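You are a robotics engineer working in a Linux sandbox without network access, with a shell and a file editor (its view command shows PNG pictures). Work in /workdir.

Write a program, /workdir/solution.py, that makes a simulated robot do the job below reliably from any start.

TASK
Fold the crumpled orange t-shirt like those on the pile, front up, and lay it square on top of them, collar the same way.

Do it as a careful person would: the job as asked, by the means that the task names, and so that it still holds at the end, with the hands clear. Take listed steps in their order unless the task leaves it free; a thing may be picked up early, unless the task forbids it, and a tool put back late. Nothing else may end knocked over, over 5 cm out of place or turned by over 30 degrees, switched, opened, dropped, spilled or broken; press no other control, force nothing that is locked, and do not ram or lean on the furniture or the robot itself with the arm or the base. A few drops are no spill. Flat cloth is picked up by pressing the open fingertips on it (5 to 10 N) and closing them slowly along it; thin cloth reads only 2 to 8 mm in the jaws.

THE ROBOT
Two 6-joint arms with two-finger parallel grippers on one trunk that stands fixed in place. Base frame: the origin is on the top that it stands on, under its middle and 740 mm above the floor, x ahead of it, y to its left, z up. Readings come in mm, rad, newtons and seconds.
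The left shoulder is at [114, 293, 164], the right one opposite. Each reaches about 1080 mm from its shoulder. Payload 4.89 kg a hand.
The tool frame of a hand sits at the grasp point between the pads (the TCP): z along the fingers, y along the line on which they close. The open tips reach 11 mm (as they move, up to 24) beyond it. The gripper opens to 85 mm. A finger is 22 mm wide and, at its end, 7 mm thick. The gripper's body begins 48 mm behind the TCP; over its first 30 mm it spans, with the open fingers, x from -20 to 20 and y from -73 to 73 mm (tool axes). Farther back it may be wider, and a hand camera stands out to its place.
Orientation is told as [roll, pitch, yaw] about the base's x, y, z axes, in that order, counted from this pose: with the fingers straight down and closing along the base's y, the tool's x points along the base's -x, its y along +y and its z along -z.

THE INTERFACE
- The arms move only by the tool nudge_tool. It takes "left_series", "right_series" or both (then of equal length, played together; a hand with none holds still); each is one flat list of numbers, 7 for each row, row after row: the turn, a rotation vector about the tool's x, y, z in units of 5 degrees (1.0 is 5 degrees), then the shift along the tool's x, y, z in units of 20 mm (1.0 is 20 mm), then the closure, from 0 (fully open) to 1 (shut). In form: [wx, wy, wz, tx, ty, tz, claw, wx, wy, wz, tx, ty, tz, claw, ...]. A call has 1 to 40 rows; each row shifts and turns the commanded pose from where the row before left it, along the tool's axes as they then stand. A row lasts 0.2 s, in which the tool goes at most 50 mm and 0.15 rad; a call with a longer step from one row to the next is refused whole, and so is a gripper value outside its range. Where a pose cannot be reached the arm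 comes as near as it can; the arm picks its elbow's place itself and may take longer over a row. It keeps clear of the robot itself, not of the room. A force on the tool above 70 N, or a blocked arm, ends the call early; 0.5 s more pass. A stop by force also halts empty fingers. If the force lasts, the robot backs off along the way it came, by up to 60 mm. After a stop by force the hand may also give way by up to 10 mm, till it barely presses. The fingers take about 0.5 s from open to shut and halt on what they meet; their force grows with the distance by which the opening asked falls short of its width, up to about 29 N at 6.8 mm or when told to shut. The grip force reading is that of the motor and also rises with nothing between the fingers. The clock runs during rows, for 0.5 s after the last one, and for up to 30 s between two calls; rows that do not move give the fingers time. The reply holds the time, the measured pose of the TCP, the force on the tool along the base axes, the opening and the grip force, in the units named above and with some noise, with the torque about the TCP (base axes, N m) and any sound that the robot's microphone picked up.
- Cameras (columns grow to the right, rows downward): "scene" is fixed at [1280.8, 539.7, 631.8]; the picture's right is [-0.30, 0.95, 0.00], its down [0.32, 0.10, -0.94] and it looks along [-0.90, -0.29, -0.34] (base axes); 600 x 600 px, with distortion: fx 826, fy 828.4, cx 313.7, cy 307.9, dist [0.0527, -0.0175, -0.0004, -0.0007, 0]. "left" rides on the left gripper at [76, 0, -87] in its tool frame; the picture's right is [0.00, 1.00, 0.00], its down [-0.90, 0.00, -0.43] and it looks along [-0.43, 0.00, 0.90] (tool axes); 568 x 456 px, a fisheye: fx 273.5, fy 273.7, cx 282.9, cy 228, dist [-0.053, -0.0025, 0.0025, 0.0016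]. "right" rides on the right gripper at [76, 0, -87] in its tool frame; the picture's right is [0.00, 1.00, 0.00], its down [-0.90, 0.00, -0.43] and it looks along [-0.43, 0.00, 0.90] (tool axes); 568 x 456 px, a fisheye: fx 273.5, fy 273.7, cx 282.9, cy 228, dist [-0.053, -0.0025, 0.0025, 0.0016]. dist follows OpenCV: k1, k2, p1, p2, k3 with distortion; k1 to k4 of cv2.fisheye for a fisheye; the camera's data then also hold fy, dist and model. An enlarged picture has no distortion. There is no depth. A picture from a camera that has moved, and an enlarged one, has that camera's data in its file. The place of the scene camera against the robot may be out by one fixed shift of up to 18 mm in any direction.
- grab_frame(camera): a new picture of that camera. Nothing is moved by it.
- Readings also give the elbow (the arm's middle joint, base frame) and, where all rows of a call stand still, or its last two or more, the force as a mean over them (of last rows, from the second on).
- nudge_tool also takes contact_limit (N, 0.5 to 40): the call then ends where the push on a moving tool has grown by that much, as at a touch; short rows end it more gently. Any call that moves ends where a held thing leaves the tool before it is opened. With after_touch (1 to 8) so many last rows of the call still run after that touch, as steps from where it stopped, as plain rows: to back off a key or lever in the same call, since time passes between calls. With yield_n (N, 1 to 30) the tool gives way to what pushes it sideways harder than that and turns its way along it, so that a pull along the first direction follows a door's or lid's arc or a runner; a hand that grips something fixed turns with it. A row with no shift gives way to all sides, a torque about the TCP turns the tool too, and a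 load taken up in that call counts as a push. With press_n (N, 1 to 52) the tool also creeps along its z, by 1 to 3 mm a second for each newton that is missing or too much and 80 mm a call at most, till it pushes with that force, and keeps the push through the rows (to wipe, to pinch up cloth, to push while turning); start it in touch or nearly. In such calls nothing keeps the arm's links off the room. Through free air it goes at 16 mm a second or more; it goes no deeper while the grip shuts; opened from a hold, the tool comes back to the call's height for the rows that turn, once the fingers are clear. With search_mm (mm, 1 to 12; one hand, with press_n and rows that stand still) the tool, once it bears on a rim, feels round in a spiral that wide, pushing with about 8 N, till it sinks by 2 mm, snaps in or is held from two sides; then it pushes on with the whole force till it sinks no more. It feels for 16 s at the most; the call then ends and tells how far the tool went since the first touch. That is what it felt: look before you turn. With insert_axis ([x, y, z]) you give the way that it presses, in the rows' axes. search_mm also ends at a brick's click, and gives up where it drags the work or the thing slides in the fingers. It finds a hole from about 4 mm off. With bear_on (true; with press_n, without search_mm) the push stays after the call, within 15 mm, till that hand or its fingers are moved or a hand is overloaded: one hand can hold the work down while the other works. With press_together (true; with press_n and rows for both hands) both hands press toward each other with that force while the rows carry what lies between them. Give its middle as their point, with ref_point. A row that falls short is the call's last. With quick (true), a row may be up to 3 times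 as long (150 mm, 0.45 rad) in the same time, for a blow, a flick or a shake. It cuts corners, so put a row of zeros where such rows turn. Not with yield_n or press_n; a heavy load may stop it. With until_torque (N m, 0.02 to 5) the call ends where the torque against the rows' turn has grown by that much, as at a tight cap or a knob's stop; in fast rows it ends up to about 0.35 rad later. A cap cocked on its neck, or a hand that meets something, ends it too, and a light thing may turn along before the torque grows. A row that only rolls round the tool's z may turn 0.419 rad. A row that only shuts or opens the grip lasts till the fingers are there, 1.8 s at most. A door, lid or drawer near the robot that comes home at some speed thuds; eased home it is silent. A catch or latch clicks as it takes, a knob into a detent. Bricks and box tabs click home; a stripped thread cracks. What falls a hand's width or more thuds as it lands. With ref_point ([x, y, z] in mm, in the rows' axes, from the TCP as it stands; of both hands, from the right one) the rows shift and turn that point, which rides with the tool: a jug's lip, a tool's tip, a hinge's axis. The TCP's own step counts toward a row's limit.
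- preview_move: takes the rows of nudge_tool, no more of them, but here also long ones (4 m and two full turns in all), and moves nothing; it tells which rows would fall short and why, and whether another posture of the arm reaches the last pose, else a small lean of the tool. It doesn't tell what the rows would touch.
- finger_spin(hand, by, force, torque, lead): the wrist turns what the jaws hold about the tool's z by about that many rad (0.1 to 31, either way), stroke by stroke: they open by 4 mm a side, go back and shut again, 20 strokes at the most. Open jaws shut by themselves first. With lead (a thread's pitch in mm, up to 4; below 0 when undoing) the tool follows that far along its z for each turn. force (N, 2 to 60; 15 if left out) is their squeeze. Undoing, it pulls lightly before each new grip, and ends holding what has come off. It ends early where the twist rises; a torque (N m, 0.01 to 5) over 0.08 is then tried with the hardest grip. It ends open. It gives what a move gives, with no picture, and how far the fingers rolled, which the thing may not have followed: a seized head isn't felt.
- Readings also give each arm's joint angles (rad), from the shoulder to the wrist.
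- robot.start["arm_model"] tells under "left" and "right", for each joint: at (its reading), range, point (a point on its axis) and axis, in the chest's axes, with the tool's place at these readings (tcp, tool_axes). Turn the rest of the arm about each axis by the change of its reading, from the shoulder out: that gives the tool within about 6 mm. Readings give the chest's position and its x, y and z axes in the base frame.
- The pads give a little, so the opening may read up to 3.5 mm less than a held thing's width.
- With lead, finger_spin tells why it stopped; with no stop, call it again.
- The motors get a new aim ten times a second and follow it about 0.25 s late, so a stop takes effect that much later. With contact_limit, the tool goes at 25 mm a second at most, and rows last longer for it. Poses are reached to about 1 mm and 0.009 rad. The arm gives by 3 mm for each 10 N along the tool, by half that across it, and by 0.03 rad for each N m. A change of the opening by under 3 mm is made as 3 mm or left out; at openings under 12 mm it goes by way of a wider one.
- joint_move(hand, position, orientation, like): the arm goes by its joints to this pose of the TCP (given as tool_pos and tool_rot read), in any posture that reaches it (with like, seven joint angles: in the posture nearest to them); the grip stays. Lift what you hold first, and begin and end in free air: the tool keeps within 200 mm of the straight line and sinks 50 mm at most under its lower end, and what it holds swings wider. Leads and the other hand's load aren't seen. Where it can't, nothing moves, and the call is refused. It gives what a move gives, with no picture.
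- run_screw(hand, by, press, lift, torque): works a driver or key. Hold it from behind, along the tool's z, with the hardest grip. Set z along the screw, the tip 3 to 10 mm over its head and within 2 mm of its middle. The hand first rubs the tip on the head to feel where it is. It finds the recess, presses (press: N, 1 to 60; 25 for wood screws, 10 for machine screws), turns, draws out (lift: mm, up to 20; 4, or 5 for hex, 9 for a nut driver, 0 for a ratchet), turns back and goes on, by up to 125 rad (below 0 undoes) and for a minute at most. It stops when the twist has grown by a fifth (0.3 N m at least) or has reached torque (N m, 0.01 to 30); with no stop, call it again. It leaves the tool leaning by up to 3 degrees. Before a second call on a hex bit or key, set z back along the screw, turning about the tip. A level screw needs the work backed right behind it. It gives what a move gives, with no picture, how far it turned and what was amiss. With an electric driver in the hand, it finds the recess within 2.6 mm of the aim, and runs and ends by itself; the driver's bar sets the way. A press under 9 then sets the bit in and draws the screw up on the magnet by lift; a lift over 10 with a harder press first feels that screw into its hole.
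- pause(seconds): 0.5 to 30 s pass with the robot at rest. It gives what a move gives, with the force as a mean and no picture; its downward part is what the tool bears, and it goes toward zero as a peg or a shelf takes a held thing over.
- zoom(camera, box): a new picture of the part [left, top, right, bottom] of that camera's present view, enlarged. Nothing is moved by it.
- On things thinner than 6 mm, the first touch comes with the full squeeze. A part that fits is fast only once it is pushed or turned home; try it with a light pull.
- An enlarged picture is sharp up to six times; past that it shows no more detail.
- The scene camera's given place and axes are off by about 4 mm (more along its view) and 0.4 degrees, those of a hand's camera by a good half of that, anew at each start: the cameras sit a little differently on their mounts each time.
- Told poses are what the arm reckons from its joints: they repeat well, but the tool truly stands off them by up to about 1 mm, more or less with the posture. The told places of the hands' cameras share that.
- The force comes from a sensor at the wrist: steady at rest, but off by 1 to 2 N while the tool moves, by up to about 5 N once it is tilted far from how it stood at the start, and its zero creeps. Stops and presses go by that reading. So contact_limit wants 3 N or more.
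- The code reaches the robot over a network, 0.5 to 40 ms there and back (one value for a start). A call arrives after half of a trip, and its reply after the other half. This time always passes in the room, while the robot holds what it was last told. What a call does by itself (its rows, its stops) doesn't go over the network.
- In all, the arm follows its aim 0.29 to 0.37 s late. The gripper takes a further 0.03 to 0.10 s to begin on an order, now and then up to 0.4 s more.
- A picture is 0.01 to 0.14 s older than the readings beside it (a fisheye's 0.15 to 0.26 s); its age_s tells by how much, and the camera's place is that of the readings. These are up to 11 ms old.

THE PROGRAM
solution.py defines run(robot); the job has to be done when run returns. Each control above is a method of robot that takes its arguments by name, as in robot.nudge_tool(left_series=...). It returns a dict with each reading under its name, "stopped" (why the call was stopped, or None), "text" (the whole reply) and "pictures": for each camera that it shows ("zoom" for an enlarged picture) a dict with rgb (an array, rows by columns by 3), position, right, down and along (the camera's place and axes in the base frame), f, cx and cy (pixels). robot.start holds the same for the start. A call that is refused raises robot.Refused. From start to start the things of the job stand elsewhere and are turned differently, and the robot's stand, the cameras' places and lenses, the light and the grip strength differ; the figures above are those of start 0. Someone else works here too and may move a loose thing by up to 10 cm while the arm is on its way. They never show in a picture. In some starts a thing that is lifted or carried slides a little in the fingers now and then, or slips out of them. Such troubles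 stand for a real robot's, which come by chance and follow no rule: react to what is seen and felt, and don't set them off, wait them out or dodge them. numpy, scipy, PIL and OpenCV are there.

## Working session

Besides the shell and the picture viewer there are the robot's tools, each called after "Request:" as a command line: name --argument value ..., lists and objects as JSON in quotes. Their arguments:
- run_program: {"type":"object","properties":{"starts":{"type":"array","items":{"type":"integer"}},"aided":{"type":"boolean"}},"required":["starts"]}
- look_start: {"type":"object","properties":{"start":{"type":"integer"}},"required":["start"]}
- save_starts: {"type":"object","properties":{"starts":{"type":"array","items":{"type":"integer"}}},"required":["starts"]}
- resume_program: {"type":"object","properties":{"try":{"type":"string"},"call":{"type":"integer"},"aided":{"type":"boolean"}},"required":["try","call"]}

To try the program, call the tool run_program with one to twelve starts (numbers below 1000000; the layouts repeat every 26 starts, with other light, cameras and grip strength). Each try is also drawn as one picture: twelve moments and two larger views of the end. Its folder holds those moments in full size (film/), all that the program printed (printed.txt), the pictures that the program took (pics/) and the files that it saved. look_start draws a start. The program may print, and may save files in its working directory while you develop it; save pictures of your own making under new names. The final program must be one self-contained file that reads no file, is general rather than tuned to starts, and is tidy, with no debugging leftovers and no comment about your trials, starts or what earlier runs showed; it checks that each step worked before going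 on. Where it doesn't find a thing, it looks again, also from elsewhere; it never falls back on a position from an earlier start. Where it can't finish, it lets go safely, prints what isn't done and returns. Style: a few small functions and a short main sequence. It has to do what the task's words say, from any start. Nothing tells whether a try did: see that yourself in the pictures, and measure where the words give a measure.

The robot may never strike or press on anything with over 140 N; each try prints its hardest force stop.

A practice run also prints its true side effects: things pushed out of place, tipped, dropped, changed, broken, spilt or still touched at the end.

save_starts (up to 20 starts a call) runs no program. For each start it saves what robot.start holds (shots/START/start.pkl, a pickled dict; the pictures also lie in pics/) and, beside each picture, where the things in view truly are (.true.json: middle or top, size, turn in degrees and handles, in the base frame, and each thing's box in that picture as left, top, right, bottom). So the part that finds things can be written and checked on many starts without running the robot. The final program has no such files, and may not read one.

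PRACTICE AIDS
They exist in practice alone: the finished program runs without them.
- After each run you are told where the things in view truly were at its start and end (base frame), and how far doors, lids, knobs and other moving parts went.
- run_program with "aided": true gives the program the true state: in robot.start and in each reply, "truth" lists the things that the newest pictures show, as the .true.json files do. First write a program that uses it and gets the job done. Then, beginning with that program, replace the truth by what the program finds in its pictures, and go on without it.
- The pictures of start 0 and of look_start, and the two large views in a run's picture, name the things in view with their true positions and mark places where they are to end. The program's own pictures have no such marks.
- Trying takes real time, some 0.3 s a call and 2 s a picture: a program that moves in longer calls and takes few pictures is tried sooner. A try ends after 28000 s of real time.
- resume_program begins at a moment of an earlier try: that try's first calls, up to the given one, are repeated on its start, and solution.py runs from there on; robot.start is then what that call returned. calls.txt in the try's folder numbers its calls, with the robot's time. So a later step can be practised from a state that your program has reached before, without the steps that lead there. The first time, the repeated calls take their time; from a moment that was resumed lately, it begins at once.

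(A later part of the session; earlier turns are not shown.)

```bash
cd /workdir && cat src/c_move.py src/d_hands.py
```

```text
# ---------------------------------------------------------------- motion

Goal = namedtuple("Goal", "position axes opening", defaults=(None, None, None))
Leg = namedtuple("Leg", "goals step by_joints eased rows", defaults=(48, False, False, 1))


def flight(goals, step=90, eased=False):
    """A fast leg through free air, along the joints."""
    return Leg(goals, step, by_joints=True, eased=eased)


def rest(seconds):
    return Leg({}, rows=round(seconds / 0.2))


def poses_between(hand, a, b, fractions, by_joints):
    t = fractions[:, None]
    if by_joints:
        qa, qb = joints_for(hand, a.position, a.axes), joints_for(hand, b.position, b.axes)
        require(not np.isnan([qa, qb]).any(), "a place is out of reach")
        points, axes = skeleton(hand, qa + (qb - qa) * t)
        return points[:, -1], axes
    whole_turn = Rot.from_matrix(a.axes.T @ b.axes).as_rotvec()
    return a.position + (b.position - a.position) * t, a.axes @ Rot.from_rotvec(whole_turn * t).as_matrix()


def timing(leg, starts, ends):
    """How much of a leg is done after each of its rows."""
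    rows = leg.rows
    for hand in starts:
        points, axes = poses_between(hand, starts[hand], ends[hand], np.linspace(0, 1, 11), leg.by_joints)
        turns = Rot.from_matrix(axes[:-1].transpose(0, 2, 1) @ axes[1:]).magnitude()
        rows = max(rows, 10 * norm(np.diff(points, axis=0)).max() / leg.step, 10 * turns.max() / 0.33)
    count = np.arange(1, np.ceil(rows - 1e-6) + 1 + 2 * leg.eased)
    speed = np.minimum(np.minimum(count, count[::-1]), 3 if leg.eased else 1)
    return np.cumsum(speed) / speed.sum()


def series_for(start, path):
    rows = []
    for a, b in zip([start] + path, path):
        rotation = Rot.from_matrix(a.axes.T @ b.axes).as_rotvec(degrees=True)
        rows.append([*rotation / 5, *a.axes.T @ (b.position - a.position) / 20, np.clip(1 - b.opening / OPEN, 0, 1)])
    return np.array(rows)


class Arms:
    """The two arms; every path is checked against the arm model before it is run."""

    def __init__(self, robot):
        self.robot, self.state = robot, robot.start
        self.opening = dict.fromkeys(HANDS, OPEN)
        self.bounds = [-255, 660]

    def position(self, hand):
        return vec(*self.state[hand + "_tool_pos"])

    def axes(self, hand):
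        return Rot.from_euler("xyz", self.state[hand + "_tool_rot"]).as_matrix() @ FINGERS_DOWN

    def pose(self, hand):
        return Goal(self.position(hand), self.axes(hand), self.opening[hand])

    def joints(self, hand):
        return joints_for(hand, self.position(hand), self.axes(hand))

    def force(self, hand):
        return vec(*self.state[hand + "_contact_force"])

    def holds(self, hand):
        return self.opening[hand] == SHUT and 0.9 < self.state[hand + "_width"] < 32

    def span(self):
        return norm(self.position("left") - self.position("right"))

    def look(self, hand):
        return View(self.robot.grab_frame(camera=hand)["pictures"][hand])

    def room(self, hand, points, axes, alone=False):
        points = np.reshape(points, (-1, 3))
        joints = {hand: joints_for(hand, points, [axes] * len(points)), OTHER[hand]: self.joints(OTHER[hand])}
        apart = np.inf if alone else np.nan_to_num(clearance_between(joints["left"], joints["right"])).min()
        return min(clearance(hand, joints[hand], self.bounds).min(), apart)

    def roomiest(self, hand, points, options, enough=25, alone=False):
        """The first of the tool's orientations that leaves enough room at all points, or else the best."""
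        rooms = []
        for axes in options:
            rooms.append(self.room(hand, points, axes, alone))
            if rooms[-1] >= enough:
                break
        return options[np.argmax(rooms)]

    def choose(self, points, options, enough=20, reach=0):
        """The tools' orientations, the earliest among their options, that leave room with the TCPs short of the points by a reach."""
        fits = {hand: [(None, self.joints(hand), enough)] for hand in HANDS}
        for hand in points:
            places, axes = np.reshape(points[hand], (-1, 3)), np.array(options[hand])[:, None]
            joints = joints_for(hand, places - reach * axes[..., 2], axes.repeat(len(places), 1))
            rooms = np.minimum(clearance(hand, joints, self.bounds).reshape(len(axes), -1).min(1), enough)
            fits[hand] = [fit for fit in zip(options[hand], joints.reshape(len(axes), -1, 6), rooms) if fit[2] >= min(3, rooms.max())][:60]
        best, most = None, -np.inf
        for i, j in sorted(np.ndindex(len(fits["left"]), len(fits["right"])), key=sum):
            (left, q_left, room_left), (right, q_right, room_right) = fits["left"][i], fits["right"][j]
            if min(room_left, room_right) > most:
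                room = min(room_left, room_right, np.nan_to_num(clearance_between(q_left, q_right), nan=-999).min())
                best, most = (dict(left=left, right=right), room) if room > most else (best, most)
        return {hand: best[hand] for hand in points}

    def fitted(self, goals):
        """The goals with the tools leaned just enough to leave room."""
        leans = sorted(product(range(-40, 41, 10), repeat=2), key=norm)
        options = {hand: [tilted(goal.axes, lean, norm(lean)) for lean in leans] for hand, goal in goals.items()}
        axes = self.choose({hand: goal.position for hand, goal in goals.items()}, options, 15)
        return {hand: goal._replace(axes=axes[hand]) for hand, goal in goals.items()}

    def paths(self, legs):
        hands = [hand for hand in HANDS if any(hand in leg.goals for leg in legs)]
        starts, paths = {hand: self.pose(hand) for hand in hands}, {hand: [] for hand in hands}
        for leg in legs:
            ends = {hand: Goal(*[old if new is None else new for old, new in zip(start, leg.goals.get(hand, start))])
                    for hand, start in starts.items()}
            fractions = timing(leg, starts, ends)
            for hand, (a, b) in zip(hands, zip(starts.values(), ends.values())):
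                openings = np.round(a.opening + (b.opening - a.opening) * fractions, 2)
                paths[hand] += map(Goal, *poses_between(hand, a, b, fractions, leg.by_joints), openings)
            starts = ends
        return paths

    def is_clear(self, paths, least):
        joints = {hand: self.joints(hand) for hand in HANDS}
        apart = clearance_between(*joints.values())[0]
        for hand, path in paths.items():
            now = clearance(hand, joints[hand], self.bounds)[0]
            joints[hand] = joints_for(hand, [pose.position for pose in path], [pose.axes for pose in path])
            if clearance(hand, joints[hand], self.bounds).min() < min(least / 3, now - 3):
                return False
        return clearance_between(*joints.values()).min() > min(least, apart - 3)

    def can(self, *legs):
        try:
            return self.is_clear(self.paths(legs), 0)
        except Setback:
            return False

    def move(self, *legs, **options):
        paths = self.paths(legs)
        require(self.is_clear(paths, -25), "an arm has no room for a move")
        for first in range(0, max(map(len, paths.values())), 40):
            self.play({hand: path[first:first + 40] for hand, path in paths.items()}, options)

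    def travel(self, goals, *then, eased=False):
        """Goes to the goals by the first route that is clear, and on through further legs."""
        rise = Leg({hand: Goal(self.position(hand) + 150 * EZ) for hand in goals})
        halfway = {hand: Goal((self.position(hand) + goal.position) / 2, poses_between(hand, self.pose(hand), goal, vec(0.5), True)[1][0])
                   for hand, goal in goals.items()}
        routes = [[flight(goals, eased=eased)], [Leg(goals, 70)], [flight(halfway), flight(goals)]]
        routes += [[flight({hand: goals[hand]}) for hand in order] for order in permutations(goals)]
        short = {hand: goal._replace(position=goal.position - 120 * goal.axes[:, 2]) for hand, goal in goals.items()}
        routes += [[flight({hand: short[hand]}) for hand in order] + [Leg(goals)] for order in permutations(goals)]
        routes += [[rise] + route for route in routes]
        self.move(*next((route for route in routes if self.can(*route)), routes[0]), *then)

    def play(self, paths, options):
        series = {hand + "_series": series_for(self.pose(hand), path) for hand, path in paths.items()}
        if any(norm(rows[:, :3]).max() > 1.7 or norm(rows[:, 3:6]).max() > 2.47 for rows in series.values()):
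            options = dict(options, quick=True)
        try:
            self.state = self.robot.nudge_tool(**{name: rows.ravel().tolist() for name, rows in series.items()}, **options)
        except self.robot.Refused as refusal:
            self.state = self.robot.pause(seconds=0.5)
            raise Setback(f"a move was refused: {refusal}") from None
        self.opening.update({hand: path[-1].opening for hand, path in paths.items()})
        if "contact_limit" not in options:
            require(not self.state["stopped"], f"a move was stopped: {self.state['stopped']}")
            require(all(norm(self.position(hand) - path[-1].position) < 25 for hand, path in paths.items()), "an arm fell short")


# ---------------------------------------------------------------- handling cloth

def outward(hand, point):
    """The level direction in which the arm stretches to reach a point."""
    offset = at(point, 0) * mirror(hand) - at(SHOULDER, 0)
    angle = np.arctan2(offset[1], offset[0]) - np.arcsin(min(1, WRIST_OFFSET / norm(offset)))
    return vec(np.cos(angle), np.sin(angle), 0) * mirror(hand)


def reaching(hand, point, rise, swing, spin=0):
    """The tool's axes with the fingers raised from straight down toward where the arm stretches, and swung outward."""
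    out = outward(hand, point)
    return turn(EZ, swing * SIDE[hand]) @ tilted(turn(EZ, spin * SIDE[hand]) @ tool_axes(-EZ, -out), out, rise)


def tip_reach(opening):
    return 24 - 57.15 * (1 - np.sqrt(1 - ((opening / 2 - 5) / 57.15) ** 2))


def tips_at(point, axes, opening, height):
    """The goal that has the fingertips at a height over a point of the bench."""
    return Goal(at(point, height + 11 * abs(axes[2, 0])) - axes[:, 2] * tip_reach(opening), axes, opening)


def pinch_options(camera_side):
    """The tool's axes that set both fingertips down alike, the most upright first."""
    upright = tool_axes(-EZ, at(camera_side, 0))
    return [tilted(upright, camera_side, angle) for angle in (0, 10, -10, 20, -20, 30, -30, 40, -40)]


def column(point, low=25, high=130):
    return [at(point, low), at(point, high)]


def pinch(arms, points, options, opening=45, floor=0):
    """Presses the open fingertips on the cloth at each hand's point and shuts them slowly."""
    axes = arms.choose({hand: column(point, np.min(floor) + 10, 130) for hand, point in points.items()}, options, reach=tip_reach(opening))

    def level(width, heights, sway=0):
        return {hand: tips_at(points[hand] + sway * axes[hand][:2, 0], axes[hand], width, height)
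                for hand, height in zip(points, np.broadcast_to(floor + heights, len(points)))}

    arms.travel(level(opening, 125 - floor), Leg(level(opening, 25), 55), Leg(level(opening, 5), 12))
    heights = 5 + np.clip([(arms.force(hand)[2] - 7) * 0.4 - 1 for hand in points], -4.5, 8)
    with suppress(Setback):
        arms.move(*[Leg(level(width, heights, 0.8 * (-1) ** row)) for row, width in enumerate(np.linspace(opening, SHUT, 6))])
        if any(arms.state[hand + "_width"] > 9 for hand in points):
            arms.move(Leg(level(SHUT, heights)))
    if not all(map(arms.holds, points)):
        release(arms, points)
        raise Miss("the fingers did not catch the cloth")


def insistent(step):
    """Has a step that missed begun again, looking included, up to three times in all."""
    @wraps(step)
    def repeated(*arguments):
        for _ in range(2):
            with suppress(Miss):
                return step(*arguments)
        return step(*arguments)
    return repeated


def release(arms, hands, opening=40, retreat=45, rise=10):
    """Opens the fingers and draws them back."""
    def back(distance, height):
        return {hand: Goal(arms.position(hand) - distance * arms.axes(hand)[:, 2] + height * EZ, arms.axes(hand), opening)
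                for hand in hands}

    arms.move(Leg(back(3, 0), rows=3), Leg(back(6, 0)), Leg(arms.fitted(back(retreat, rise)), 25),
              Leg(arms.fitted(back(60, rise + 30))))


def stretch(arms, most):
    """Draws the hands apart until the cloth between them is taut."""
    direction = unit(arms.position("left") - arms.position("right"))
    goals = {hand: Goal(arms.position(hand) + SIDE[hand] * direction * most / 2) for hand in HANDS}
    arms.move(Leg(goals, step=4), contact_limit=3.5)
    require(all(map(arms.holds, HANDS)), "the shirt slipped out of a hand")
    return arms.span()


def held_out(arms, x, z, span, lean=0, toe=0, slant=0, y=0):
    """Goals that hold a line of the shirt along y. The fingers lean toward the robot and toe in toward each other."""
    half = vec(0, np.sqrt(span ** 2 - slant ** 2), slant) / 2
    changes = sorted(product(range(-32, 33, 8), repeat=2), key=norm)
    goals = {}
    for hand, side in SIDE.items():
        point = vec(x, y, z + abs(slant) / 2) + side * half
        options = [tilted(tilted(tool_axes(-EZ, side * EY), -side * EY, toe + a), -EX, lean + b) for a, b in changes]
        goals[hand] = Goal(point, arms.roomiest(hand, point, options, 15, alone=True))
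    return goals


def overhead(hand, x=380, y=190, z=430, lean=15):
    return Goal(vec(x, SIDE[hand] * y, z), tilted(FINGERS_DOWN, -EX, lean), OPEN)


def stand_aside(arms, hand):
    arms.travel({hand: overhead(hand, x=450, y=500, z=420, lean=0)})


def look_down(arms, hands=HANDS, **where):
    arms.travel({hand: overhead(hand, **where) for hand in hands}, rest(0.4))
    return [arms.look(hand) for hand in hands]


def find_shirt(arms, height=8, hands=HANDS, **where):
    for place in (where, dict(x=430, y=240, z=470, lean=5)):
        for patch in patches(look_down(arms, hands, **place), height, 560):
            if abs(patch.centre[1]) < 460:
                return patch
    raise Setback("the shirt is not in sight")


def find_pile(arms, hands, near, height):
    x, y = max(near[0] + 140, 340), abs(near[1])
    for place in (dict(x=x, y=y, z=440, lean=15), dict(x=min(x + 60, 520), y=y - 60, z=520, lean=8)):
        piles = [patch for view in look_down(arms, hands, **place) for patch in patches([view], height)
                 if abs(patch.centre[1]) > 480 and patch.whole]
        if piles:
            return max(piles, key=lambda patch: len(patch.stripes))
    raise Setback("the pile is not in sight")


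def pile_hand(pile):
    return "left" if pile.centre[1] > 0 else "right"


def look_at_pile(arms, pile, height):
    return find_pile(arms, [pile_hand(pile)], pile.centre, height)
```

```bash
cd /workdir && cat src/e_unfold.py
```

```text
# ---------------------------------------------------------------- unfolding

HANG_HEIGHT, TIP_HEIGHT = 1020, 300
DIAGONAL = 705


@dataclass
class Bench:
    edge: float  # the x up to which the shirt is laid out
    walled: bool  # whether the top runs on beyond that, to a wall
    pile: Rectangle
    home: np.ndarray = None  # where the pile lay before it was slid


def survey(arms):
    arms.move(Leg({hand: overhead(hand) for hand in HANDS}, 80))
    edge = bench_edge(look_down(arms) + look_down(arms, x=440, y=300, z=380, lean=20))
    arms.bounds = [arms.bounds[0], 900] if edge else [-550, arms.bounds[1]]
    pile = folded_shape(find_pile(arms, HANDS, vec(280, 700), PILE_HEIGHT - 6))
    return Bench(edge or 430, edge is None, pile)


def loose_tip(arms, shirt, edge):
    """A hand and a spot for the tip of cloth that sticks out farthest within reach."""
    reach = norm(shirt.outline - shirt.centre)
    peaks = np.flatnonzero(reach == ndi.maximum_filter1d(reach, 21, mode="wrap"))
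    for tip, hand in product(shirt.outline[peaks[np.argsort(-reach[peaks])]], ("right", "left")):
        if not -150 < SIDE[hand] * tip[1] < 490:
            continue
        out = unit(tip - shirt.points[norm(shirt.points - tip) < 90].mean(0))
        point = shirt.points[norm(shirt.points - tip) < 50].mean(0)
        options = pinch_options(out) + pinch_options(-out)
        if point[0] < edge - 15 and any(arms.room(hand, column(point), axes, alone=True) > 12 for axes in options):
            return hand, point, options
    raise Setback("no edge of the shirt is within reach")


@insistent
def pick_up(arms, bench):
    """Pinches a loose tip of the shirt, or its chest if it lies on the pile, and tells which hand has it."""
    try:
        hand, point, options = loose_tip(arms, find_shirt(arms), bench.edge)
        floor = 0
    except Setback:
        hand, point = pile_hand(bench.pile), look_at_pile(arms, bench.pile, PILE_HEIGHT).centre + 70 * bench.pile.collar
        options, floor = pinch_options(vec(-1, 0)), PILE_HEIGHT + 6
    stand_aside(arms, OTHER[hand])
    pinch(arms, {hand: point}, {hand: options}, 60, floor)
    return hand


def watch_pose(hand, axis, bearing):
    """The free hand's pose that has its camera level and aimed at a vertical line."""
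    direction = at(heading(-SIDE[hand] * bearing), 0)
    axes = tool_axes(direction - 0.45 * EZ, -EZ)
    return Goal(at(axis, TIP_HEIGHT) - 350 * direction - axes @ CAMERA_MOUNT, axes, OPEN)


def hang(arms, hand, edge):
    """Lifts the shirt until it hangs free and still."""
    point = vec(np.clip(edge - 70, 290, 320), SIDE[hand] * 165, HANG_HEIGHT)
    if arms.position(hand)[2] < 170:
        arms.move(Leg(arms.fitted({hand: Goal(at(arms.position(hand), 180), arms.axes(hand))})))
    goal = Goal(point, reaching(hand, point, 95, 20, 150 * np.sign(arms.joints(hand)[0, 5])))
    arms.travel({hand: goal}, eased=True)
    arms.travel({OTHER[hand]: watch_pose(OTHER[hand], point, 126)}, rest(1))
    require(arms.holds(hand), "the shirt slipped out of the hand")


def sight_lowest_corner(arms, hand):
    """Lowers the hanging shirt until its lowest corner is level with the free hand's camera; tells the corner and its views."""
    for _ in range(4):
        top, views = arms.position(OTHER[hand]), []
        for bearing in (126, 98):
            arms.travel({hand: watch_pose(hand, top, bearing)}, rest(0.2))
            views.append(arms.look(hand))
        point = lowest_corner(views, top)
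        too_high = 200 if point is None else point[2] - TIP_HEIGHT
        if too_high < 70:
            return point, views
        if top[2] - too_high < HANG_HEIGHT - 420:
            break
        arms.move(Leg(arms.fitted({OTHER[hand]: Goal(top - too_high * EZ, arms.axes(OTHER[hand]))}), 35))
    raise Setback("the hanging shirt is not in sight")


@insistent
def take_lowest_corner(arms, hand):
    point, views = sight_lowest_corner(arms, hand)
    options = [reaching(hand, point, rise, swing) for rise in (95, 85, 70, 55, 40) for swing in (0, 15, -15)]
    axes = max(options, key=lambda a: min(arms.room(hand, np.linspace(point, point - 110 * a[:, 2] - 45 * EZ, 4), a), 35))
    ready = {hand: Goal(point - 110 * axes[:, 2] - 45 * EZ, axes, OPEN)}
    arms.travel(ready, rest(0.4))
    point = lowest_corner(views + [arms.look(hand)], arms.position(OTHER[hand]))
    with suppress(Setback):
        require(point is not None, "the hanging corner has moved")
        arms.move(Leg({hand: Goal(point - 30 * axes[:, 2] - 45 * EZ)}, 40), Leg({hand: Goal(point)}, 30))
        arms.move(Leg({hand: Goal(point + 3 * EZ, None, SHUT)}), Leg({hand: Goal(point + 9 * EZ)}, rows=2))
        if arms.state[hand + "_width"] > 9:
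            arms.move(Leg({hand: Goal()}, rows=2))
    if not arms.holds(hand):
        arms.move(Leg(ready))
        raise Miss("the fingers did not catch the hanging corner")


def keep_one_hold(arms, keeper="right"):
    """Leaves the shirt to one hand, if any holds it, and tells which."""
    for hand in (keeper, OTHER[keeper]):
        if arms.holds(hand):
            release(arms, [OTHER[hand]])
            stand_aside(arms, OTHER[hand])
            return hand
    return None


def put_down(arms):
    """Lowers the shirt onto the bench, if a hand still holds it, and takes the hand away."""
    hand = keep_one_hold(arms)
    if hand:
        arms.travel({hand: held_out(arms, 300, 620, 500, 10, 15)[hand]})
        arms.move(*[Leg({hand: held_out(arms, x, z, span, 30)[hand]}) for x, z, span in ((200, 640, 200), (190, 400, 0), (200, 150, 0))])
        release(arms, [hand], OPEN)
        stand_aside(arms, hand)


def spread_diagonal(arms, holder, edge):
    """Takes the lowest corner, hand after hand, until two opposite ones are held; tells the hand that it last hung from."""
    for _ in range(4):
        hang(arms, holder, edge)
        take_lowest_corner(arms, OTHER[holder])
        span = arms.span()
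        arms.travel(held_out(arms, 300, 620, span - 100, 10, 15), Leg(held_out(arms, 300, 620, span + 10, 10, 15)))
        if stretch(arms, 110) > DIAGONAL:
            return holder
        holder = keep_one_hold(arms, OTHER[holder])
    raise Setback("the shirt does not come untangled")


def take_diagonal(arms, bench):
    """Gets the shirt by two opposite corners, or else puts it down for a fresh hold."""
    holder = keep_one_hold(arms) or pick_up(arms, bench)
    try:
        return spread_diagonal(arms, holder, bench.edge)
    except Setback:
        put_down(arms)
        raise


def lay_yoke(arms, hand, edge):
    """Lays the shoulders down, and the hand lets go of its sleeve; the other keeps the hem's corner up."""
    span = arms.span() - 8
    slope = dict(span=span, toe=15, slant=-0.45 * span * SIDE[hand], y=50 * SIDE[hand])
    near, far = np.interp(edge, [315, 365], [136, 160]), np.interp(edge, [315, 365, 465], [255, 315, 365])
    down = held_out(arms, far, 50, **slope)
    slack = arms.fitted({hand: down[hand]._replace(position=down[hand].position - 55 * SIDE[hand] * EY - 10 * EX)})
    arms.move(Leg(held_out(arms, near, 300, lean=40, **slope)), rest(0.4),
              Leg(held_out(arms, (2 * near + far) / 3, 217, lean=34, **slope), 37), Leg(down, 37), Leg(slack, 35))
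    release(arms, [hand])


@insistent
def take_shoulder(arms, hand):
    """Takes the shoulder on the side whose hem the other hand holds."""
    side, shirt = SIDE[hand], find_shirt(arms, 5, [hand], x=340, y=130, z=400)
    neck, bearing, misfit = find_neck(shirt, side * np.arange(138, 172, 2), side * np.arange(0, 180, 4))
    require(misfit < 7 and abs(bearing) <= 160 and neck[0] < arms.position(OTHER[hand])[0] - 40 and -30 < side * neck[1] < 170,
            "the shoulders do not lie open")
    point = neck + rotated(vec(-66, side * 214), bearing)
    pinch(arms, {hand: point}, {hand: pinch_options(heading(bearing + 15 * side))})
    arms.move(Leg(arms.fitted({hand: Goal(at(point, 440) + 110 * side * EY, arms.axes(hand))})))


def lift_side(arms, span):
    """Lifts the shirt by the line between the hands, and draws that line taut."""
    arms.move(Leg({hand: Goal(at(arms.position(hand), max(200, arms.position(hand)[2]))) for hand in HANDS}),
              flight(held_out(arms, 330, 610, span, 0, 10), 70))
    require(540 < stretch(arms, max(710 - span, 80)) < 690, "the shirt is not held by its shoulder and its hem")


def lay_open(arms, collar_hand, bench, shortfall):
    """Lays the shirt toward the robot, so that its free side lies flat; it hangs a shortfall less than its whole width."""
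    span = arms.span() - 3

    def leg(x, z, lean=0, toe=0, step=48):
        return Leg(held_out(arms, x, max(z - shortfall, 120), span, lean, toe, 22 * SIDE[collar_hand]), step)

    if bench.walled:
        start = [leg(bench.edge + 100, 575, -15), leg(bench.edge, 435, 5, step=35)]
    else:
        start = [leg(bench.edge + 70, 550, -15), leg(bench.edge + 60, 390)]
    arms.move(*start, leg(175, np.interp(bench.edge, [315, 365, 410, 465], [345, 315, 288, 225]), 58, -20, 35),
              Leg(held_out(arms, 160, 140, span - 20, 58, -20), 45), Leg(held_out(arms, 168, 65, span - 25, 55, -15), 45))
    release(arms, HANDS)
```

```bash
cd /workdir && cat src/f_fold.py src/g_stack.py
```

```text
# ---------------------------------------------------------------- folding

SHIRT_LENGTH, SHIRT_WIDTH, STRIPE_LENGTH, NECK_WIDTH = 670, 474, 300, 150
INNER_CREASE, GATHERED = 120, 33
# The side folds roll open a little later on; the taper keeps the hem's half hidden under the front.
ROLL_OUT, TAPER = 10, 14
# The pile looks shorter than it is, as its collar droops, and stacking takes up a little of the shirt's length.
EXTRA_LENGTH = 16


def line_end(shirt, through, direction):
    return end_of(shirt.points, through, direction, 3) - 21 * direction


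def side_line(shirt, collar_hand):
    """The ends of a line just inside the side that lies flat."""
    hem = shirt.points[np.argmax(shirt.points @ [1, -SIDE[collar_hand]])]
    body = shirt.points[shirt.points[:, 0] < hem[0] + 40]
    corners = {collar_hand: body[np.argmax(body @ [1, SIDE[collar_hand] / 2])], OTHER[collar_hand]: hem}
    ends = {hand: line_end(shirt, corners[hand] - vec(30, 0), vec(0, side)) for hand, side in SIDE.items()}
    require(shirt.area > 120000 and norm(ends["left"] - ends["right"]) > 430, "the shirt does not lie open")
    return ends


def fold_line(shirt, collar_hand, width):
    """The ends of the outer lengthwise fold, which lies square to the stripes; None unless the front is up and flat."""
    if len(shirt.stripes) < 600:
        return None
    stripes = shirt.stripes[shirt.stripes[:, 0] > shirt.stripes[:, 0].max() - 150]
    along = square_to(stripes, vec(0, 1))
    out, down = -left_of(along), -SIDE[collar_hand] * along
    through = out * (np.percentile(stripes @ out, 99) + 3 - (STRIPE_LENGTH - width) / 2) + along * (stripes @ along).mean()
    hem = end_of(shirt.points, through + 10 * out, down, 3) - end_of(shirt.points, through - 60 * out, down, 3)
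    down = -SIDE[collar_hand] * unit(along + left_of(unit(hem)))
    shoulder = shirt.points[abs((shirt.points - through) @ out + (width - NECK_WIDTH) / 2) < 25]
    neck_tip = shoulder[np.argsort(shoulder @ down)[:8]].mean(0)
    ends = {collar_hand: line_end(shirt, neck_tip + out * (width - NECK_WIDTH) / 2, -down),
            OTHER[collar_hand]: line_end(shirt, through - out * TAPER / 2, down)}
    return ends if norm(ends["left"] - ends["right"]) > 565 else None


def lift_by_line(arms, ends):
    pinch(arms, ends, {hand: pinch_options(unit(ends[hand] - ends[OTHER[hand]])) for hand in HANDS})
    lift_side(arms, arms.span() + 15)


@insistent
def lift_by_side(arms, collar_hand):
    """Lifts the shirt by the side that lies flat, and tells how much of its width the hold takes up."""
    shirt = find_shirt(arms, 5)
    ends = side_line(shirt, collar_hand)
    middle = (ends["left"] + ends["right"]) / 2
    lift_by_line(arms, ends)
    return max(end_of(shirt.points, middle, vec(1, 0))[0] - middle[0], 0) + GATHERED


@insistent
def lift_by_fold(arms, collar_hand, width):
    """Lifts the shirt by its outer fold if the front lies open for that, and tells whether it did."""
    ends = fold_line(find_shirt(arms, 5), collar_hand, width)
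    if ends:
        lift_by_line(arms, ends)
    return bool(ends)


def fold_sides(arms, collar_hand, edge, width):
    """Lays the hanging shirt down in a zigzag, with both sides under it."""
    span, inner, hem_hand = arms.span() - 3, np.clip(edge - width, 100, INNER_CREASE), OTHER[collar_hand]

    def leg(x, z, lean, toe, step=35):
        return Leg(held_out(arms, inner + x, width - TAPER + z, span, lean, toe, TAPER * SIDE[collar_hand]), step)

    down = held_out(arms, inner + width, 32, span, 40)
    down[hem_hand] = down[hem_hand]._replace(position=down[hem_hand].position - TAPER * EX)
    arms.move(leg(270, 270, 0, 0, 48), leg(120, 120, 35, -10), leg(0, 0, 60, -15), leg(100, -80, 45, -10), Leg(down, 35))
    release(arms, HANDS)


def is_straight(strip, width):
    """Tells whether the shirt, folded lengthwise, has the width all along and lies square to its stripes."""
    shape = folded_shape(strip)
    across = left_of(shape.collar)
    widths = [norm(end_of(strip.points, point, across) - end_of(strip.points, point, -across))
              for point in shape.centre + np.outer([0.38, 0, -0.42], shape.length * shape.collar)]
    return (np.ptp(widths) < 27 and abs(np.mean(widths) - width) < 22 and abs(shape.length - SHIRT_LENGTH) < 45
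            and abs(square_to(strip.stripes, shape.collar) @ across) < 0.14)


def fold_lengthwise(arms, collar_hand, bench):
    """Turns the shirt over from side to side until its front lies open, and folds the sides under; crooked folds are undone."""
    width, shortfall = bench.pile.width - ROLL_OUT, 0
    lift_side(arms, 440)
    for _ in range(6):
        lay_open(arms, collar_hand, bench, shortfall)
        shortfall = 0
        if lift_by_fold(arms, collar_hand, width):
            fold_sides(arms, collar_hand, bench.edge, width + 3)
            if is_straight(find_shirt(arms, 15), width - TAPER):
                return
            shortfall = (SHIRT_WIDTH - width) / 2
        shortfall += lift_by_side(arms, collar_hand)
    raise Setback("the sides do not fold straight")


@insistent
def take_cross_fold(arms, collar_hand, edge, pile):
    """Pinches both ends of the cross fold, and tells the direction toward the collar."""
    strip = find_shirt(arms, 15)
    shape = folded_shape(strip)
    along = shape.collar * np.sign(shape.collar[1])
    up, out = SIDE[collar_hand] * along, -left_of(along)
    middle = shape.centre + up * (shape.length / 2 - pile.length - EXTRA_LENGTH)
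    # A slight slant of the fold keeps the hem's half from peeping out at the outer side.
    out = unit(out + up * (0.023 - 0.37 * square_to(strip.stripes, up) @ out))
    ends = {hand: end_of(strip.points, middle, way) - 30 * way for hand, way in ((collar_hand, out), (OTHER[collar_hand], -out))}
    ends[collar_hand][0] = min(ends[collar_hand][0], edge - 12)
    pinch(arms, ends, dict.fromkeys(HANDS, pinch_options(-out)))
    return up


def fold_half(arms, up):
    """Rolls the cross fold up over the collar and back, which lays the hem's half under the front."""
    start = {hand: arms.pose(hand) for hand in HANDS}

    def leg(ahead, z, lean, step):
        return Leg(arms.fitted({hand: Goal(at(pose.position[:2] + (ahead - 105) * up, z), tilted(pose.axes, up, lean))
                                for hand, pose in start.items()}), step)

    arms.move(leg(45, 130, 0, 38), leg(260, 177, -5, 45), leg(400, 306, 10, 45), leg(180, 253, 25, 85), leg(70, 138, 20, 55),
              leg(10, 36, 0, 40), leg(-5, 34, 0, 25))
    release(arms, HANDS)


# ---------------------------------------------------------------- stacking

PILE_HEIGHT = 39
STRIPES_MIDDLE, STRIPES_DEPTH = 247, 87
NEAREST, REACH, CLEAR_OF_FOOT = 204, 1088, 680
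CARRY_SPAN, PULL_SPAN = 190, 232
# The folded shirt is carried by a pleat, with a flap left free at the collar, and let go near the pile's brink.
PLEAT, FLAP, BRINK = 84, 80, 28
# The cross fold is pinched a bite inside its crease, and flops on a little when it is let go.
BITE, FLOP = 13, 12


def sides_of(shape, pile):
    """For each hand, the direction toward the side of the folded shirt that it carries."""
    return {hand: side * np.sign(pile.collar[0]) * left_of(shape.collar) for hand, side in SIDE.items()}


def stretched_options(pile, tilts, toes, facing=1):
    """The tool's axes for the arm that reaches across to the pile."""
    ways = [heading(SIDE[pile_hand(pile)] * (90 + toe)) for toe in toes]
    return [tilted(tool_axes(-EZ, at(facing * way, 0)), way, tilt) for way in ways for tilt in tilts]


def reach_range(y, span):
    """The least and the most x at which the hands, a span apart, can work on a pile that lies at a y."""
    across = abs(y) - span / 2 - SHOULDER[1]
    return np.interp(abs(y), [674, 724], [228, 208]), SHOULDER[0] + np.sqrt(max(0, REACH ** 2 - across ** 2))


def within_reach(pile, place, lines, span):
    """The nearest place for the pile where both hands reach the lines that far from its middle toward its collar."""
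    x, y = place
    for offset in np.multiply(lines, pile.collar[0]):
        x = np.clip(x + offset, *reach_range(y, span)) - offset
    return vec(x, y)


def push_pile(arms, pile, place, height):
    """Pushes the pile from a height up along its length, with the sides of the open fingers; tells where it should be now."""
    hand, across = pile_hand(pile), left_of(pile.collar)
    ahead, aside = [pile.collar, across] @ (place - pile.centre)
    if abs(ahead) < 22:
        return pile.centre
    way = np.sign(ahead) * pile.collar
    course = way + np.clip(aside / abs(ahead), -0.14, 0.14) * across
    touch = pile.centre - (pile.length / 2 + 14) * course
    touch[1] = SIDE[hand] * max(abs(touch[1]), CLEAR_OF_FOOT if touch[0] < 150 else 0)
    start, end = touch - 45 * way, touch + abs(ahead) * course
    options = pinch_options(-way)[:3] + pinch_options(way)[:3]
    axes = arms.choose({hand: [*map(column, np.linspace(start, end, 7))]}, {hand: options})[hand]

    def tips(point, z):
        return {hand: tips_at(point, axes, OPEN, z)}

    arms.travel(tips(start, 160), Leg(tips(start, 60)), Leg(tips(start, height), 26), Leg(tips(end, height), 20),
                Leg(tips(end - 15 * way, height + 8)), Leg(tips(end - 15 * way, 150)))
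    return pile.centre + abs(ahead) * course


def pile_under(top, pile):
    """The pile's rectangle, told from the end of it that always shows."""
    back, across = -pile.collar, left_of(pile.collar)
    inside = end_of(top.points, pile.centre, back, 60) - 35 * back
    middle = (end_of(top.points, inside, across) + end_of(top.points, inside, -across)) / 2
    left, right = (end_of(top.points, middle + offset * across, back) for offset in (100, -100))
    collar = left_of(unit(right - left))
    require(collar @ pile.collar > 0.98, "the pile's end does not show")
    return pile._replace(centre=(left + right) / 2 + pile.length / 2 * collar, collar=collar)


@insistent
def slide_pile(arms, bench, place, height=4):
    expected = bench.pile._replace(centre=push_pile(arms, bench.pile, place, height))
    bench.pile = pile_under(look_at_pile(arms, expected, PILE_HEIGHT), expected)
    if norm(bench.pile.centre - expected.centre) > 32:
        raise Miss("the pile did not slide to its place")


def draw_pile_near(arms, bench):
    """Slides the pile to where both hands reach its collar, as far as the bench bears it."""
    if bench.home is None:
        bench.pile = folded_shape(look_at_pile(arms, bench.pile, PILE_HEIGHT - 6))
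        bench.home = bench.pile.centre
    pile = bench.pile
    lines = FLOP - pile.length / 2, pile.length / 2 - BRINK
    x, y = within_reach(pile, vec(pile.centre[0], np.clip(pile.centre[1], -712, 712)), lines, CARRY_SPAN)
    borne = min(x, bench.edge - 90)
    slide_pile(arms, bench, vec(borne, y))
    if x - borne > 55:
        slide_pile(arms, bench, vec(borne + 45, y), PILE_HEIGHT - 15)


@insistent
def take_packet(arms, pile):
    """Pinches all layers at both sides of the chest; tells the shirt's rectangle and each side's length below the stripes."""
    packet = find_shirt(arms, 10)
    shape = folded_shape(packet)
    require(-20 < shape.length - pile.length - EXTRA_LENGTH < 29 and abs(shape.width - pile.width) < 27
            and packet.area > 0.82 * shape.length * shape.width, "the cross fold did not come out square")
    middle = shape.centre + (shape.length / 2 - FLAP - PLEAT / 2) * shape.collar
    sides, points, tails = sides_of(shape, pile), {}, {}
    for hand, side in sides.items():
        points[hand] = end_of(packet.points, middle, side) - (38 - 5 * side[0]) * side
        line = shape.centre + 110 * side
        stripes = packet.stripes[abs((packet.stripes - line) @ side) < 20]
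        require(len(stripes) > 30, "the stripes do not run across the folded shirt")
        tails[hand] = (stripes.mean(0) - end_of(packet.points, line, -shape.collar)) @ shape.collar - STRIPES_DEPTH / 2
    inward = min(sides.values(), key=lambda side: side[0])
    pinch(arms, points, dict.fromkeys(HANDS, pinch_options(inward)), PLEAT, 5)
    return shape, tails


def carried(arms, pile, facing, span, middle, z, collar, pitch=0):
    """Goals that hold the folded shirt level. The fingers lean toward its collar, and toe in where an arm has to stretch."""
    sides, near = sides_of(pile._replace(collar=collar), pile), pile_hand(pile)
    tips = {hand: at(middle + side * span / 2, z) for hand, side in sides.items()}
    upright, *leaning = pinch_options(facing * sides[near])
    options = dict.fromkeys(HANDS, [tilted(upright, collar, pitch + more) for more in (0, 15, -15, 30)] + [upright, *leaning])
    options[OTHER[near]] = options[near] + stretched_options(pile, [70], range(-10, 61, 2), facing)
    axes = arms.choose(tips, options, 14, tip_reach(SHUT))
    return {hand: Goal(tips[hand] - tip_reach(SHUT) * axes[hand][:, 2], axes[hand]) for hand in HANDS}


def let_go_over_pile(arms, pile):
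    """Lets go, and brings the arm that reached across back to its own side."""
    release(arms, HANDS, 60, 20, 40)
    hand = OTHER[pile_hand(pile)]
    arms.travel({hand: overhead(hand, x=450, y=0)})


def lay_on_pile(arms, shape, pile):
    """Carries the hanging shirt over the pile and lays it down with its collar hanging over the pile's."""
    tips = [(arms.position(hand) + tip_reach(SHUT) * arms.axes(hand)[:, 2])[:2] for hand in HANDS]
    grip, span, drop = np.mean(tips, 0), norm(tips[0] - tips[1]) - 3, shape.length - FLAP - PLEAT
    last = pile.centre + (pile.length / 2 - BRINK) * pile.collar
    last[0] = max(last[0], NEAREST)
    last += 5 * left_of(shape.collar)[0] * left_of(pile.collar) + 6 * sides_of(pile, pile)[pile_hand(pile)]
    hold = partial(carried, arms, pile, -np.sign(sides_of(shape, pile)[pile_hand(pile)][0]), span)

    def over_pile(short, z, step):
        return flight(hold(last - short * pile.collar, PILE_HEIGHT + z, pile.collar, 40 - short / 4), step)

    arms.move(Leg(hold(grip - 35 * shape.collar, 115, shape.collar), 35),
              Leg(hold(grip - 110 * shape.collar, drop + 70, shape.collar), 45))
    arms.move(Leg(hold(vec(370, 0.15 * last[1]), drop + 100, unit(shape.collar + pile.collar)), 50),
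              Leg(hold(vec(440, 0.45 * last[1]), drop + 100, pile.collar), 60),
              flight(hold(vec(420, 0.8 * last[1]), drop + 100, pile.collar), 60), over_pile(160, drop + 35, 35), rest(0.6))
    require(all(map(arms.holds, HANDS)), "the shirt slipped out of a hand")
    arms.move(over_pile(110, drop - 35, 35), over_pile(55, 115, 35), over_pile(20, 100, 30), over_pile(0, 88, 25),
              over_pile(0, 42, 25))
    let_go_over_pile(arms, pile)


def upper_stripes(stripes, pile):
    """Leaves out the stripes of the shirt below."""
    require(len(stripes) > 30, "the shirt's stripes do not show on the pile")
    return stripes[stripes @ pile.collar > (stripes @ pile.collar).max() - STRIPES_DEPTH - 30]


@insistent
def pull_straight(arms, pile, tails):
    """Draws the cross fold to the pile's end, which brings the collar up and takes out the pleat."""
    near, sides, back = pile_hand(pile), sides_of(pile, pile), -pile.collar
    stripes = upper_stripes(look_at_pile(arms, pile, PILE_HEIGHT + 6).stripes, pile)
    middle = pile.centre + np.percentile((stripes - pile.centre) @ sides[near], [2, 98]).mean() * sides[near]
    starts = {hand: end_of(stripes, middle + PULL_SPAN / 2 * side, back) + (tails[hand] - BITE) * back
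              for hand, side in sides.items()}
    ends = {hand: pile.centre + PULL_SPAN / 2 * side + (pile.length / 2 - FLOP) * back for hand, side in sides.items()}
    ends[near] -= 5 * back
    stretch_out = ends[OTHER[near]] - (SHOULDER * mirror(OTHER[near]))[:2]
    ends[OTHER[near]] -= max(norm(stretch_out) - REACH + 8, 0) * unit(stretch_out)
    options = {near: pinch_options(-sides[near]),
               OTHER[near]: stretched_options(pile, (50, 60, 70), sorted(range(-9, 61, 3), key=abs))}
    pinch(arms, starts, options, 50, PILE_HEIGHT + vec(*[4 if hand == near else 1 for hand in starts]))
    options[near] += [tilted(axes, -EX, lean) for axes in options[near] for lean in (20, 40, 55)]

    def leg(part, height, step):
        points = {hand: at(starts[hand] + part * (ends[hand] - starts[hand]), PILE_HEIGHT + height) for hand in HANDS}
        alike = {hand: sorted(options[hand], key=lambda axes: -np.sum(axes * arms.axes(hand))) for hand in HANDS}
        axes = arms.choose(points, alike, 10, tip_reach(SHUT))
        return Leg({hand: tips_at(points[hand], axes[hand], SHUT, points[hand][2]) for hand in HANDS}, step)

    arms.move(leg(0.15, 22, 20), leg(0.5, 22, 20), leg(0.88, 22, 20), leg(1, 10, 12))
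    let_go_over_pile(arms, pile)


def lies_square(arms, pile):
    """Tells whether the shirt's outline and stripes lie where the pile's do."""
    top = look_at_pile(arms, pile, PILE_HEIGHT + 14)
    frame = np.column_stack([pile.collar, left_of(pile.collar)])
    overhang = abs((top.outline - pile.centre) @ frame) - vec(pile.length, pile.width) / 2
    stripes = np.percentile((upper_stripes(top.stripes, pile) - pile.centre) @ frame, [1, 99], axis=0).mean(0)
    return max(overhang.max(), *abs(stripes - vec(pile.length / 2 - STRIPES_MIDDLE, 0))) < 24


def pat_smooth(arms, bench):
    """Presses the shoulders and the cross fold flat with the fingertips, where the bench backs them."""
    pile, hand = bench.pile, pile_hand(bench.pile)
    spots = np.array([[0.33, 0.34], [0.33, -0.34], [-0.42, -0.38], [-0.42, 0], [-0.42, 0.38]])
    spots = pile.centre + spots @ [pile.length * pile.collar, pile.width * left_of(pile.collar)]
    spots[:, 0] = np.minimum(spots[:, 0], np.inf if bench.walled else bench.edge - 5)
    options = pinch_options(vec(-1, 0)) + pinch_options(vec(1, 0))
    axes = arms.choose({hand: [column(spot, 60) for spot in spots]}, {hand: options})[hand]

    def tips(spot, height):
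        return {hand: tips_at(spot, axes, 40, PILE_HEIGHT + height)}

    pats = [leg for spot in spots for leg in (Leg(tips(spot, 60)), Leg(tips(spot, 9), 26), rest(0.2), Leg(tips(spot, 60), 60))]
    arms.travel(tips(spots[0], 90), *pats)


def stack(arms, bench):
    draw_pile_near(arms, bench)
    shape, tails = take_packet(arms, bench.pile)
    lay_on_pile(arms, shape, bench.pile)
    slide_pile(arms, bench, within_reach(bench.pile, bench.home, (40, FLOP - bench.pile.length / 2), PULL_SPAN))
    for _ in range(2):
        with suppress(Miss):
            pull_straight(arms, bench.pile, tails)
        if lies_square(arms, bench.pile):
            with suppress(Setback):
                pat_smooth(arms, bench)
            return
    raise Setback("the shirt does not lie square on the pile")


# ---------------------------------------------------------------- the job

ATTEMPTS, LAST_START = 12, 400


def fold_and_stack(arms, bench):
    collar_hand = take_diagonal(arms, bench)
    lay_yoke(arms, collar_hand, bench.edge)
    take_shoulder(arms, collar_hand)
    fold_lengthwise(arms, collar_hand, bench)
    fold_half(arms, take_cross_fold(arms, collar_hand, bench.edge, bench.pile))
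    stack(arms, bench)


def persevere(arms, bench):
    """Begins the folding anew after each setback, now and then with a fresh hold, and tells whether it came to its end."""
    for attempt in range(ATTEMPTS):
        try:
            if attempt % 5 == 0:
                put_down(arms)
            fold_and_stack(arms, bench)
            return True
        except Setback as trouble:
            print("Setback:", trouble)
            if arms.state["time"] > LAST_START:
                break
    return False


def clear_up(arms, bench):
    """Puts down what is still held and slides the pile back to where it lay, which leaves the hands clear."""
    put_down(arms)
    if bench.home is not None:
        slide_pile(arms, bench, bench.home)


def run(robot):
    arms = Arms(robot)
    try:
        bench = survey(arms)
        stacked = persevere(arms, bench)
        clear_up(arms, bench)
        require(stacked, "the shirt does not lie neatly folded on the pile")
        print("The shirt lies folded on the pile.")
    except Setback as trouble:
        print("Not done:", trouble)
        with suppress(Setback):
            arms.move(Leg(dict.fromkeys(HANDS, Goal(opening=OPEN)), rows=3))
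```

```bash
cd /workdir && ls; ls runs 2>/dev/null | tail -30; cat dev/judge.py; cat dev/hooks.py dev/exp.py dev/build.sh
```

```text
dev
old
pics
runs
shots
solution.py
src
start0
view
027_start86
027_start87
027_start89
027_start90
027_start92
027_start97
028_start104
028_start105
028_start107
028_start110
028_start114
028_start115
028_start118
028_start120
028_start123
028_start124
028_start126
028_start127
029_start132
029_start134
029_start135
029_start138
029_start141
029_start143
029_start145
029_start147
029_start149
029_start153
029_start175
029_start179
"""judge.py runglob : the last top views of a try, carved against each other, in the true pile's frame"""
import sys,glob,pickle,os; sys.path.insert(0,'/workdir/dev')
from main import *
np.set_printoptions(suppress=True,precision=0,linewidth=200)
def judge(name,views,pile,top=None):
    c=heading(pile[2]+90); o=vec(*pile[:2])-8*c; F=np.array([-c,-left_of(c)])
    u,v=np.meshgrid(np.arange(-230,231.),np.arange(-200,201.),indexing='ij'); P=lifted(o+np.dstack([u,v])@F,52)
    M=[ndi.binary_fill_holes(morph(w.sample(w.orange,P)>.5,cv2.MORPH_CLOSE,40)) for w in views]; m=blobs(np.all(M,0),99)[0]
    w=views[0]; im=np.dstack([w.sample(w.rgb[...,k],P) for k in (2,1,0)]).astype(np.uint8).copy()
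    cv2.rectangle(im,(60,55),(340,405),(255,0,0)); cv2.rectangle(im,(35,30),(365,430),(0,160,0))
    U,V=u[m],v[m]; rows=[(v[i][m[i]].min(),v[i][m[i]].max()) for i in range(110,380,10) if m[i].any()]; med=np.median(rows,0)
    t=f'{name} {np.ptp(U):.0f}x{np.ptp(V):.0f} top {-175-U.min():+.0f} end {U.max()-175:+.0f} sides {-140-V.min():+.0f} {V.max()-140:+.0f}'
    print(t,'median sides',med*[-1,1]-140,'fill %.2f'%(m.sum()/np.ptp(U)/np.ptp(V)),'top_z',top); cv2.putText(im,t,(3,14),0,.42,(0,255,255),1); return im
def sheet(ims,cols=4):
    cols=min(cols,len(ims))
    while len(ims)%cols: ims.append(ims[0]*0)
    cv2.imwrite('/workdir/view/b.png',np.vstack([np.hstack(ims[i:i+cols]) for i in range(0,len(ims),cols)]))
if __name__=='__main__':
    ims=[]
    for r in sum([sorted(glob.glob(f'/workdir/runs/{x}')) for x in sys.argv[1].split(',')],[]):
        D=[pickle.load(open(f,'rb')) for f in sorted(glob.glob(r+'/p*_inspect.pkl'))]
        piles=[t for d in D for t in d.get('things') or [] if 'folded' in t['name'] and t['centre'][2]>20]
        if not piles or 'lies_square' not in open(r+'/log.txt').read(): continue
        ims.append(judge(r.split('start')[-1],[View(d) for d in D[::-1][:2]],[*piles[-1]['centre'][:2],piles[-1]['yaw']],D[-1]['truth']['top_z']))
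    sheet(ims)


# ================================================================ development hooks
import os, re, time, pickle, traceback, functools
np.set_printoptions(suppress=True, precision=1, linewidth=200)
def _log(*a):
    with open('log.txt', 'a') as f: print(*a, file=f)
class _Spy:
    def __init__(s, robot):
        s.r = robot; s.start = robot.start; s.Refused = robot.Refused; s.n = 0; s.calls = 0; s.t0 = time.time(); s.stage = ''
        if 'left_tool_pos' not in s.start: s.start = s.pause(seconds=0.5)
        s.st = s.start
    def truth(s, d):
        return next((t for t in d.get('truth', []) if t['name'] == 'orange t-shirt'), None)
    def note(s, tag, st, hands=HANDS):
        s.st = st; s.calls += 1
        extra = [l[:170] for l in st['text'].split('\n') if not l.startswith(('time', 'left_', 'right_', 'chest', 'left joints allow', 'right joints allow', 'stop', 'hardest'))]
        _log(f"  #{s.calls} {tag} t={st['time']} r={time.time()-s.t0:.0f}", *[f"{h[0].upper()}{np.round(st[h+'_tool_pos']).astype(int)} F{np.array(st[h+'_contact_force'])} w{st[h+'_width']}" for h in hands], (st['stopped'] or '')[:90], *extra)
        return st
    def nudge_tool(s, **a):
        hands = [h for h in HANDS if h + '_series' in a]
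        st = s.note(f"mv{len(a[hands[0]+'_series'])//7}", s.r.nudge_tool(**a), hands)
        if s.stage in FILM and len(a[hands[0]+'_series']) > 56: s.grab_frame('scene')
        return st
    def pause(s, **a): return s.note('pause', s.r.pause(**a))
    def joint_move(s, **a): return s.note('jm', s.r.joint_move(**a))
    def keep(s, r, key, name):
        s.calls += 1
        d = dict(r['pictures'][key]); t = d['truth'] = s.truth(r); d['things'] = r.get('truth')
        d['tcp'] = {h: (np.array(s.st[h + '_tool_pos']), np.array(s.st[h + '_tool_rot'])) for h in HANDS}
        pickle.dump(d, open(f'p{s.n:02d}_{name}_{s.stage}.pkl', 'wb'))
        _log(f'  #{s.calls} p{s.n:02d} {name}', *([np.array(t['own_corners'] + [t['neck']]).astype(int).tolist(), t['top_z']] if t and name != 'right' else [])); s.n += 1
        return r
    def grab_frame(s, camera): return s.keep(s.r.grab_frame(camera=camera), camera, camera)
    def zoom(s, **a): return s.keep(s.r.zoom(**a), 'zoom', 'zoom')
def _trace(name, stage):
    f = globals().get(name)
    if f is None: return
    @functools.wraps(f)
    def g(*a, **k):
        if stage: _log('==', name); _spy.stage = name
        r = f(*a, **k)
        if r is not None: _log(' ', name, '->', re.sub(r'\s+', ' ', re.sub(r'np\.float\d+|array', '', re.sub(r'(\.\d)\d+', r'\1', str(r))))[:200])
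        return r
    globals()[name] = g
_is_clear = Arms.is_clear
def _why(self, paths, least):
    ok = _is_clear(self, paths, least)
    if ok and least < 0:
        Q = {h: joints_for(h, [p.position for p in paths[h]], [p.axes for p in paths[h]]) if h in paths else self.joints(h) for h in HANDS}; g = clearance_between(*Q.values())
        if g.min() < 10: _log('  tight', round(g.min()), f'{g.argmin() + 1}/{len(g)}')
    if not ok:
        Q = {h: self.joints(h) for h in HANDS}; self.why = []
        for h, path in paths.items():
            Q[h] = joints_for(h, [p.position for p in path], [p.axes for p in path])
            m = {k: np.nan_to_num(v, nan=-999) for k, v in margins(h, Q[h], self.bounds).items()}; k = min(m, key=lambda k: m[k].min()); i = m[k].argmin()
            self.why.append((h, k, round(m[k][i]), f'{i}/{len(path)}', path[i].position, Q[h][i]))
        self.why.append(('between', clearance_between(*Q.values()).min())); _spy.why = self.why
    return ok
Arms.is_clear = _why
_require = require
def require(condition, trouble):
    if not condition: _log('  !!', trouble, *(getattr(_spy, 'why', []) if 'no room' in trouble else []))
    _require(condition, trouble)
FILM = ()
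_run = run
def run(robot):
    global _spy
    _spy = _Spy(robot)
    for n in STAGES: _trace(n, True)
    for n in TRACED: _trace(n, False)
    try: experiment(_spy, int(re.findall(r'start(\d+)', os.getcwd())[0]))
    except Exception: _log(traceback.format_exc()[-700:])
    _log('END', _spy.st['time'])
STAGES = 'survey pick_up spread_diagonal lay_yoke take_shoulder lay_open lift_by_fold lift_by_side fold_sides take_cross_fold fold_half take_packet lay_on_pile inspect draw_pile_near push_pile pull_straight lies_square clear_up pat_smooth put_down finish'.split()
TRACED = 'is_straight lowest_corner stretch side_line fold_line folded_shape bench_edge find_neck pile_under'.split()
FILM = ()
def corners_of(shape):
    return shape.centre + np.array([[1, 1], [1, -1], [-1, -1], [-1, 1]]) @ [shape.collar * shape.length / 2, left_of(shape.collar) * shape.width / 2]
def _zoom(arms, cam, v, pts):
    P = v.project(np.array(pts, float)); lo, hi = P.min(0), P.max(0); c, r = (lo + hi) / 2, (hi - lo).max() / 2
    size = np.array(v.rgb.shape[1::-1]) - 1; r = min(r, size.min() / 2); c = np.clip(c, r, size - r)
    try: arms.robot.zoom(camera=cam, box=[int(x) for x in [*(c - r), *(c + r)]])
    except Exception as e: _log('zoom', e)
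def inspect(arms, pile, scene=True):
    hand = pile_hand(pile)
    arms.travel({hand: overhead(hand, x=max(pile.centre[0] + 190, 380), y=abs(pile.centre[1]), z=400, lean=25)}, rest(0.4))
    _zoom(arms, hand, arms.look(hand), lifted(pile.centre + 1.15 * (corners_of(pile) - pile.centre), 50))
    box = lifted(pile.centre + 1.1 * (corners_of(pile) - pile.centre), 50)
    if scene:
        _zoom(arms, OTHER[hand], arms.look(OTHER[hand]), box)
def watch(arms, pile):
    other = OTHER[pile_hand(pile)]; s = -SIDE[other]
    for p in [(520, 330, 250), (450, 200, 300), (400, 150, 300), (400, 0, 300)][2 * (s < 0):]:
        p = vec(*p) * [1, s, 1]; d = unit(pile.centre - 40 * pile.collar - p[:2])
        axes = tilted(tool_axes(-EZ, at(d, 0)), d, 75)
        if arms.can(flight({other: Goal(p, axes, OPEN)})): arms.move(flight({other: Goal(p, axes, OPEN)})); break
    else: _log('no watch pose')
def finish(arms, bench):
    pile = bench.pile
    if bench.home is None: return
    watch(arms, pile); inspect(arms, pile); look_at_pile(arms, pile, 45)
    look_down(arms, [pile_hand(pile)], x=max(pile.centre[0] + 70, 250), y=abs(pile.centre[1]), z=400, lean=10)
_clear = clear_up
def clear_up(arms, bench):
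    try: _clear(arms, bench)
    finally: finish(arms, bench)
def fail_once(name):
    f = globals()[name]
    def g(*a, **k):
        globals()[name] = f; require(False, 'forced before ' + name)
    globals()[name] = g
FORCED = {}
def experiment(robot, k):
    global LAST_START
    LAST_START = 260
    if 'FORCE' in os.environ: fail_once(os.environ['FORCE']); LAST_START = 0
    if 'CROOKED' in os.environ or k in (135, 138):
        f = is_straight
        def g(*a): globals()['is_straight'] = f
        globals()['is_straight'] = g
    if k in FORCED: fail_once(FORCED[k])
    _run(robot)
#!/bin/bash
cd /workdir; cat src/[a-z]_*.py > dev/main.py; cat dev/main.py dev/hooks.py dev/exp.py > solution.py
```

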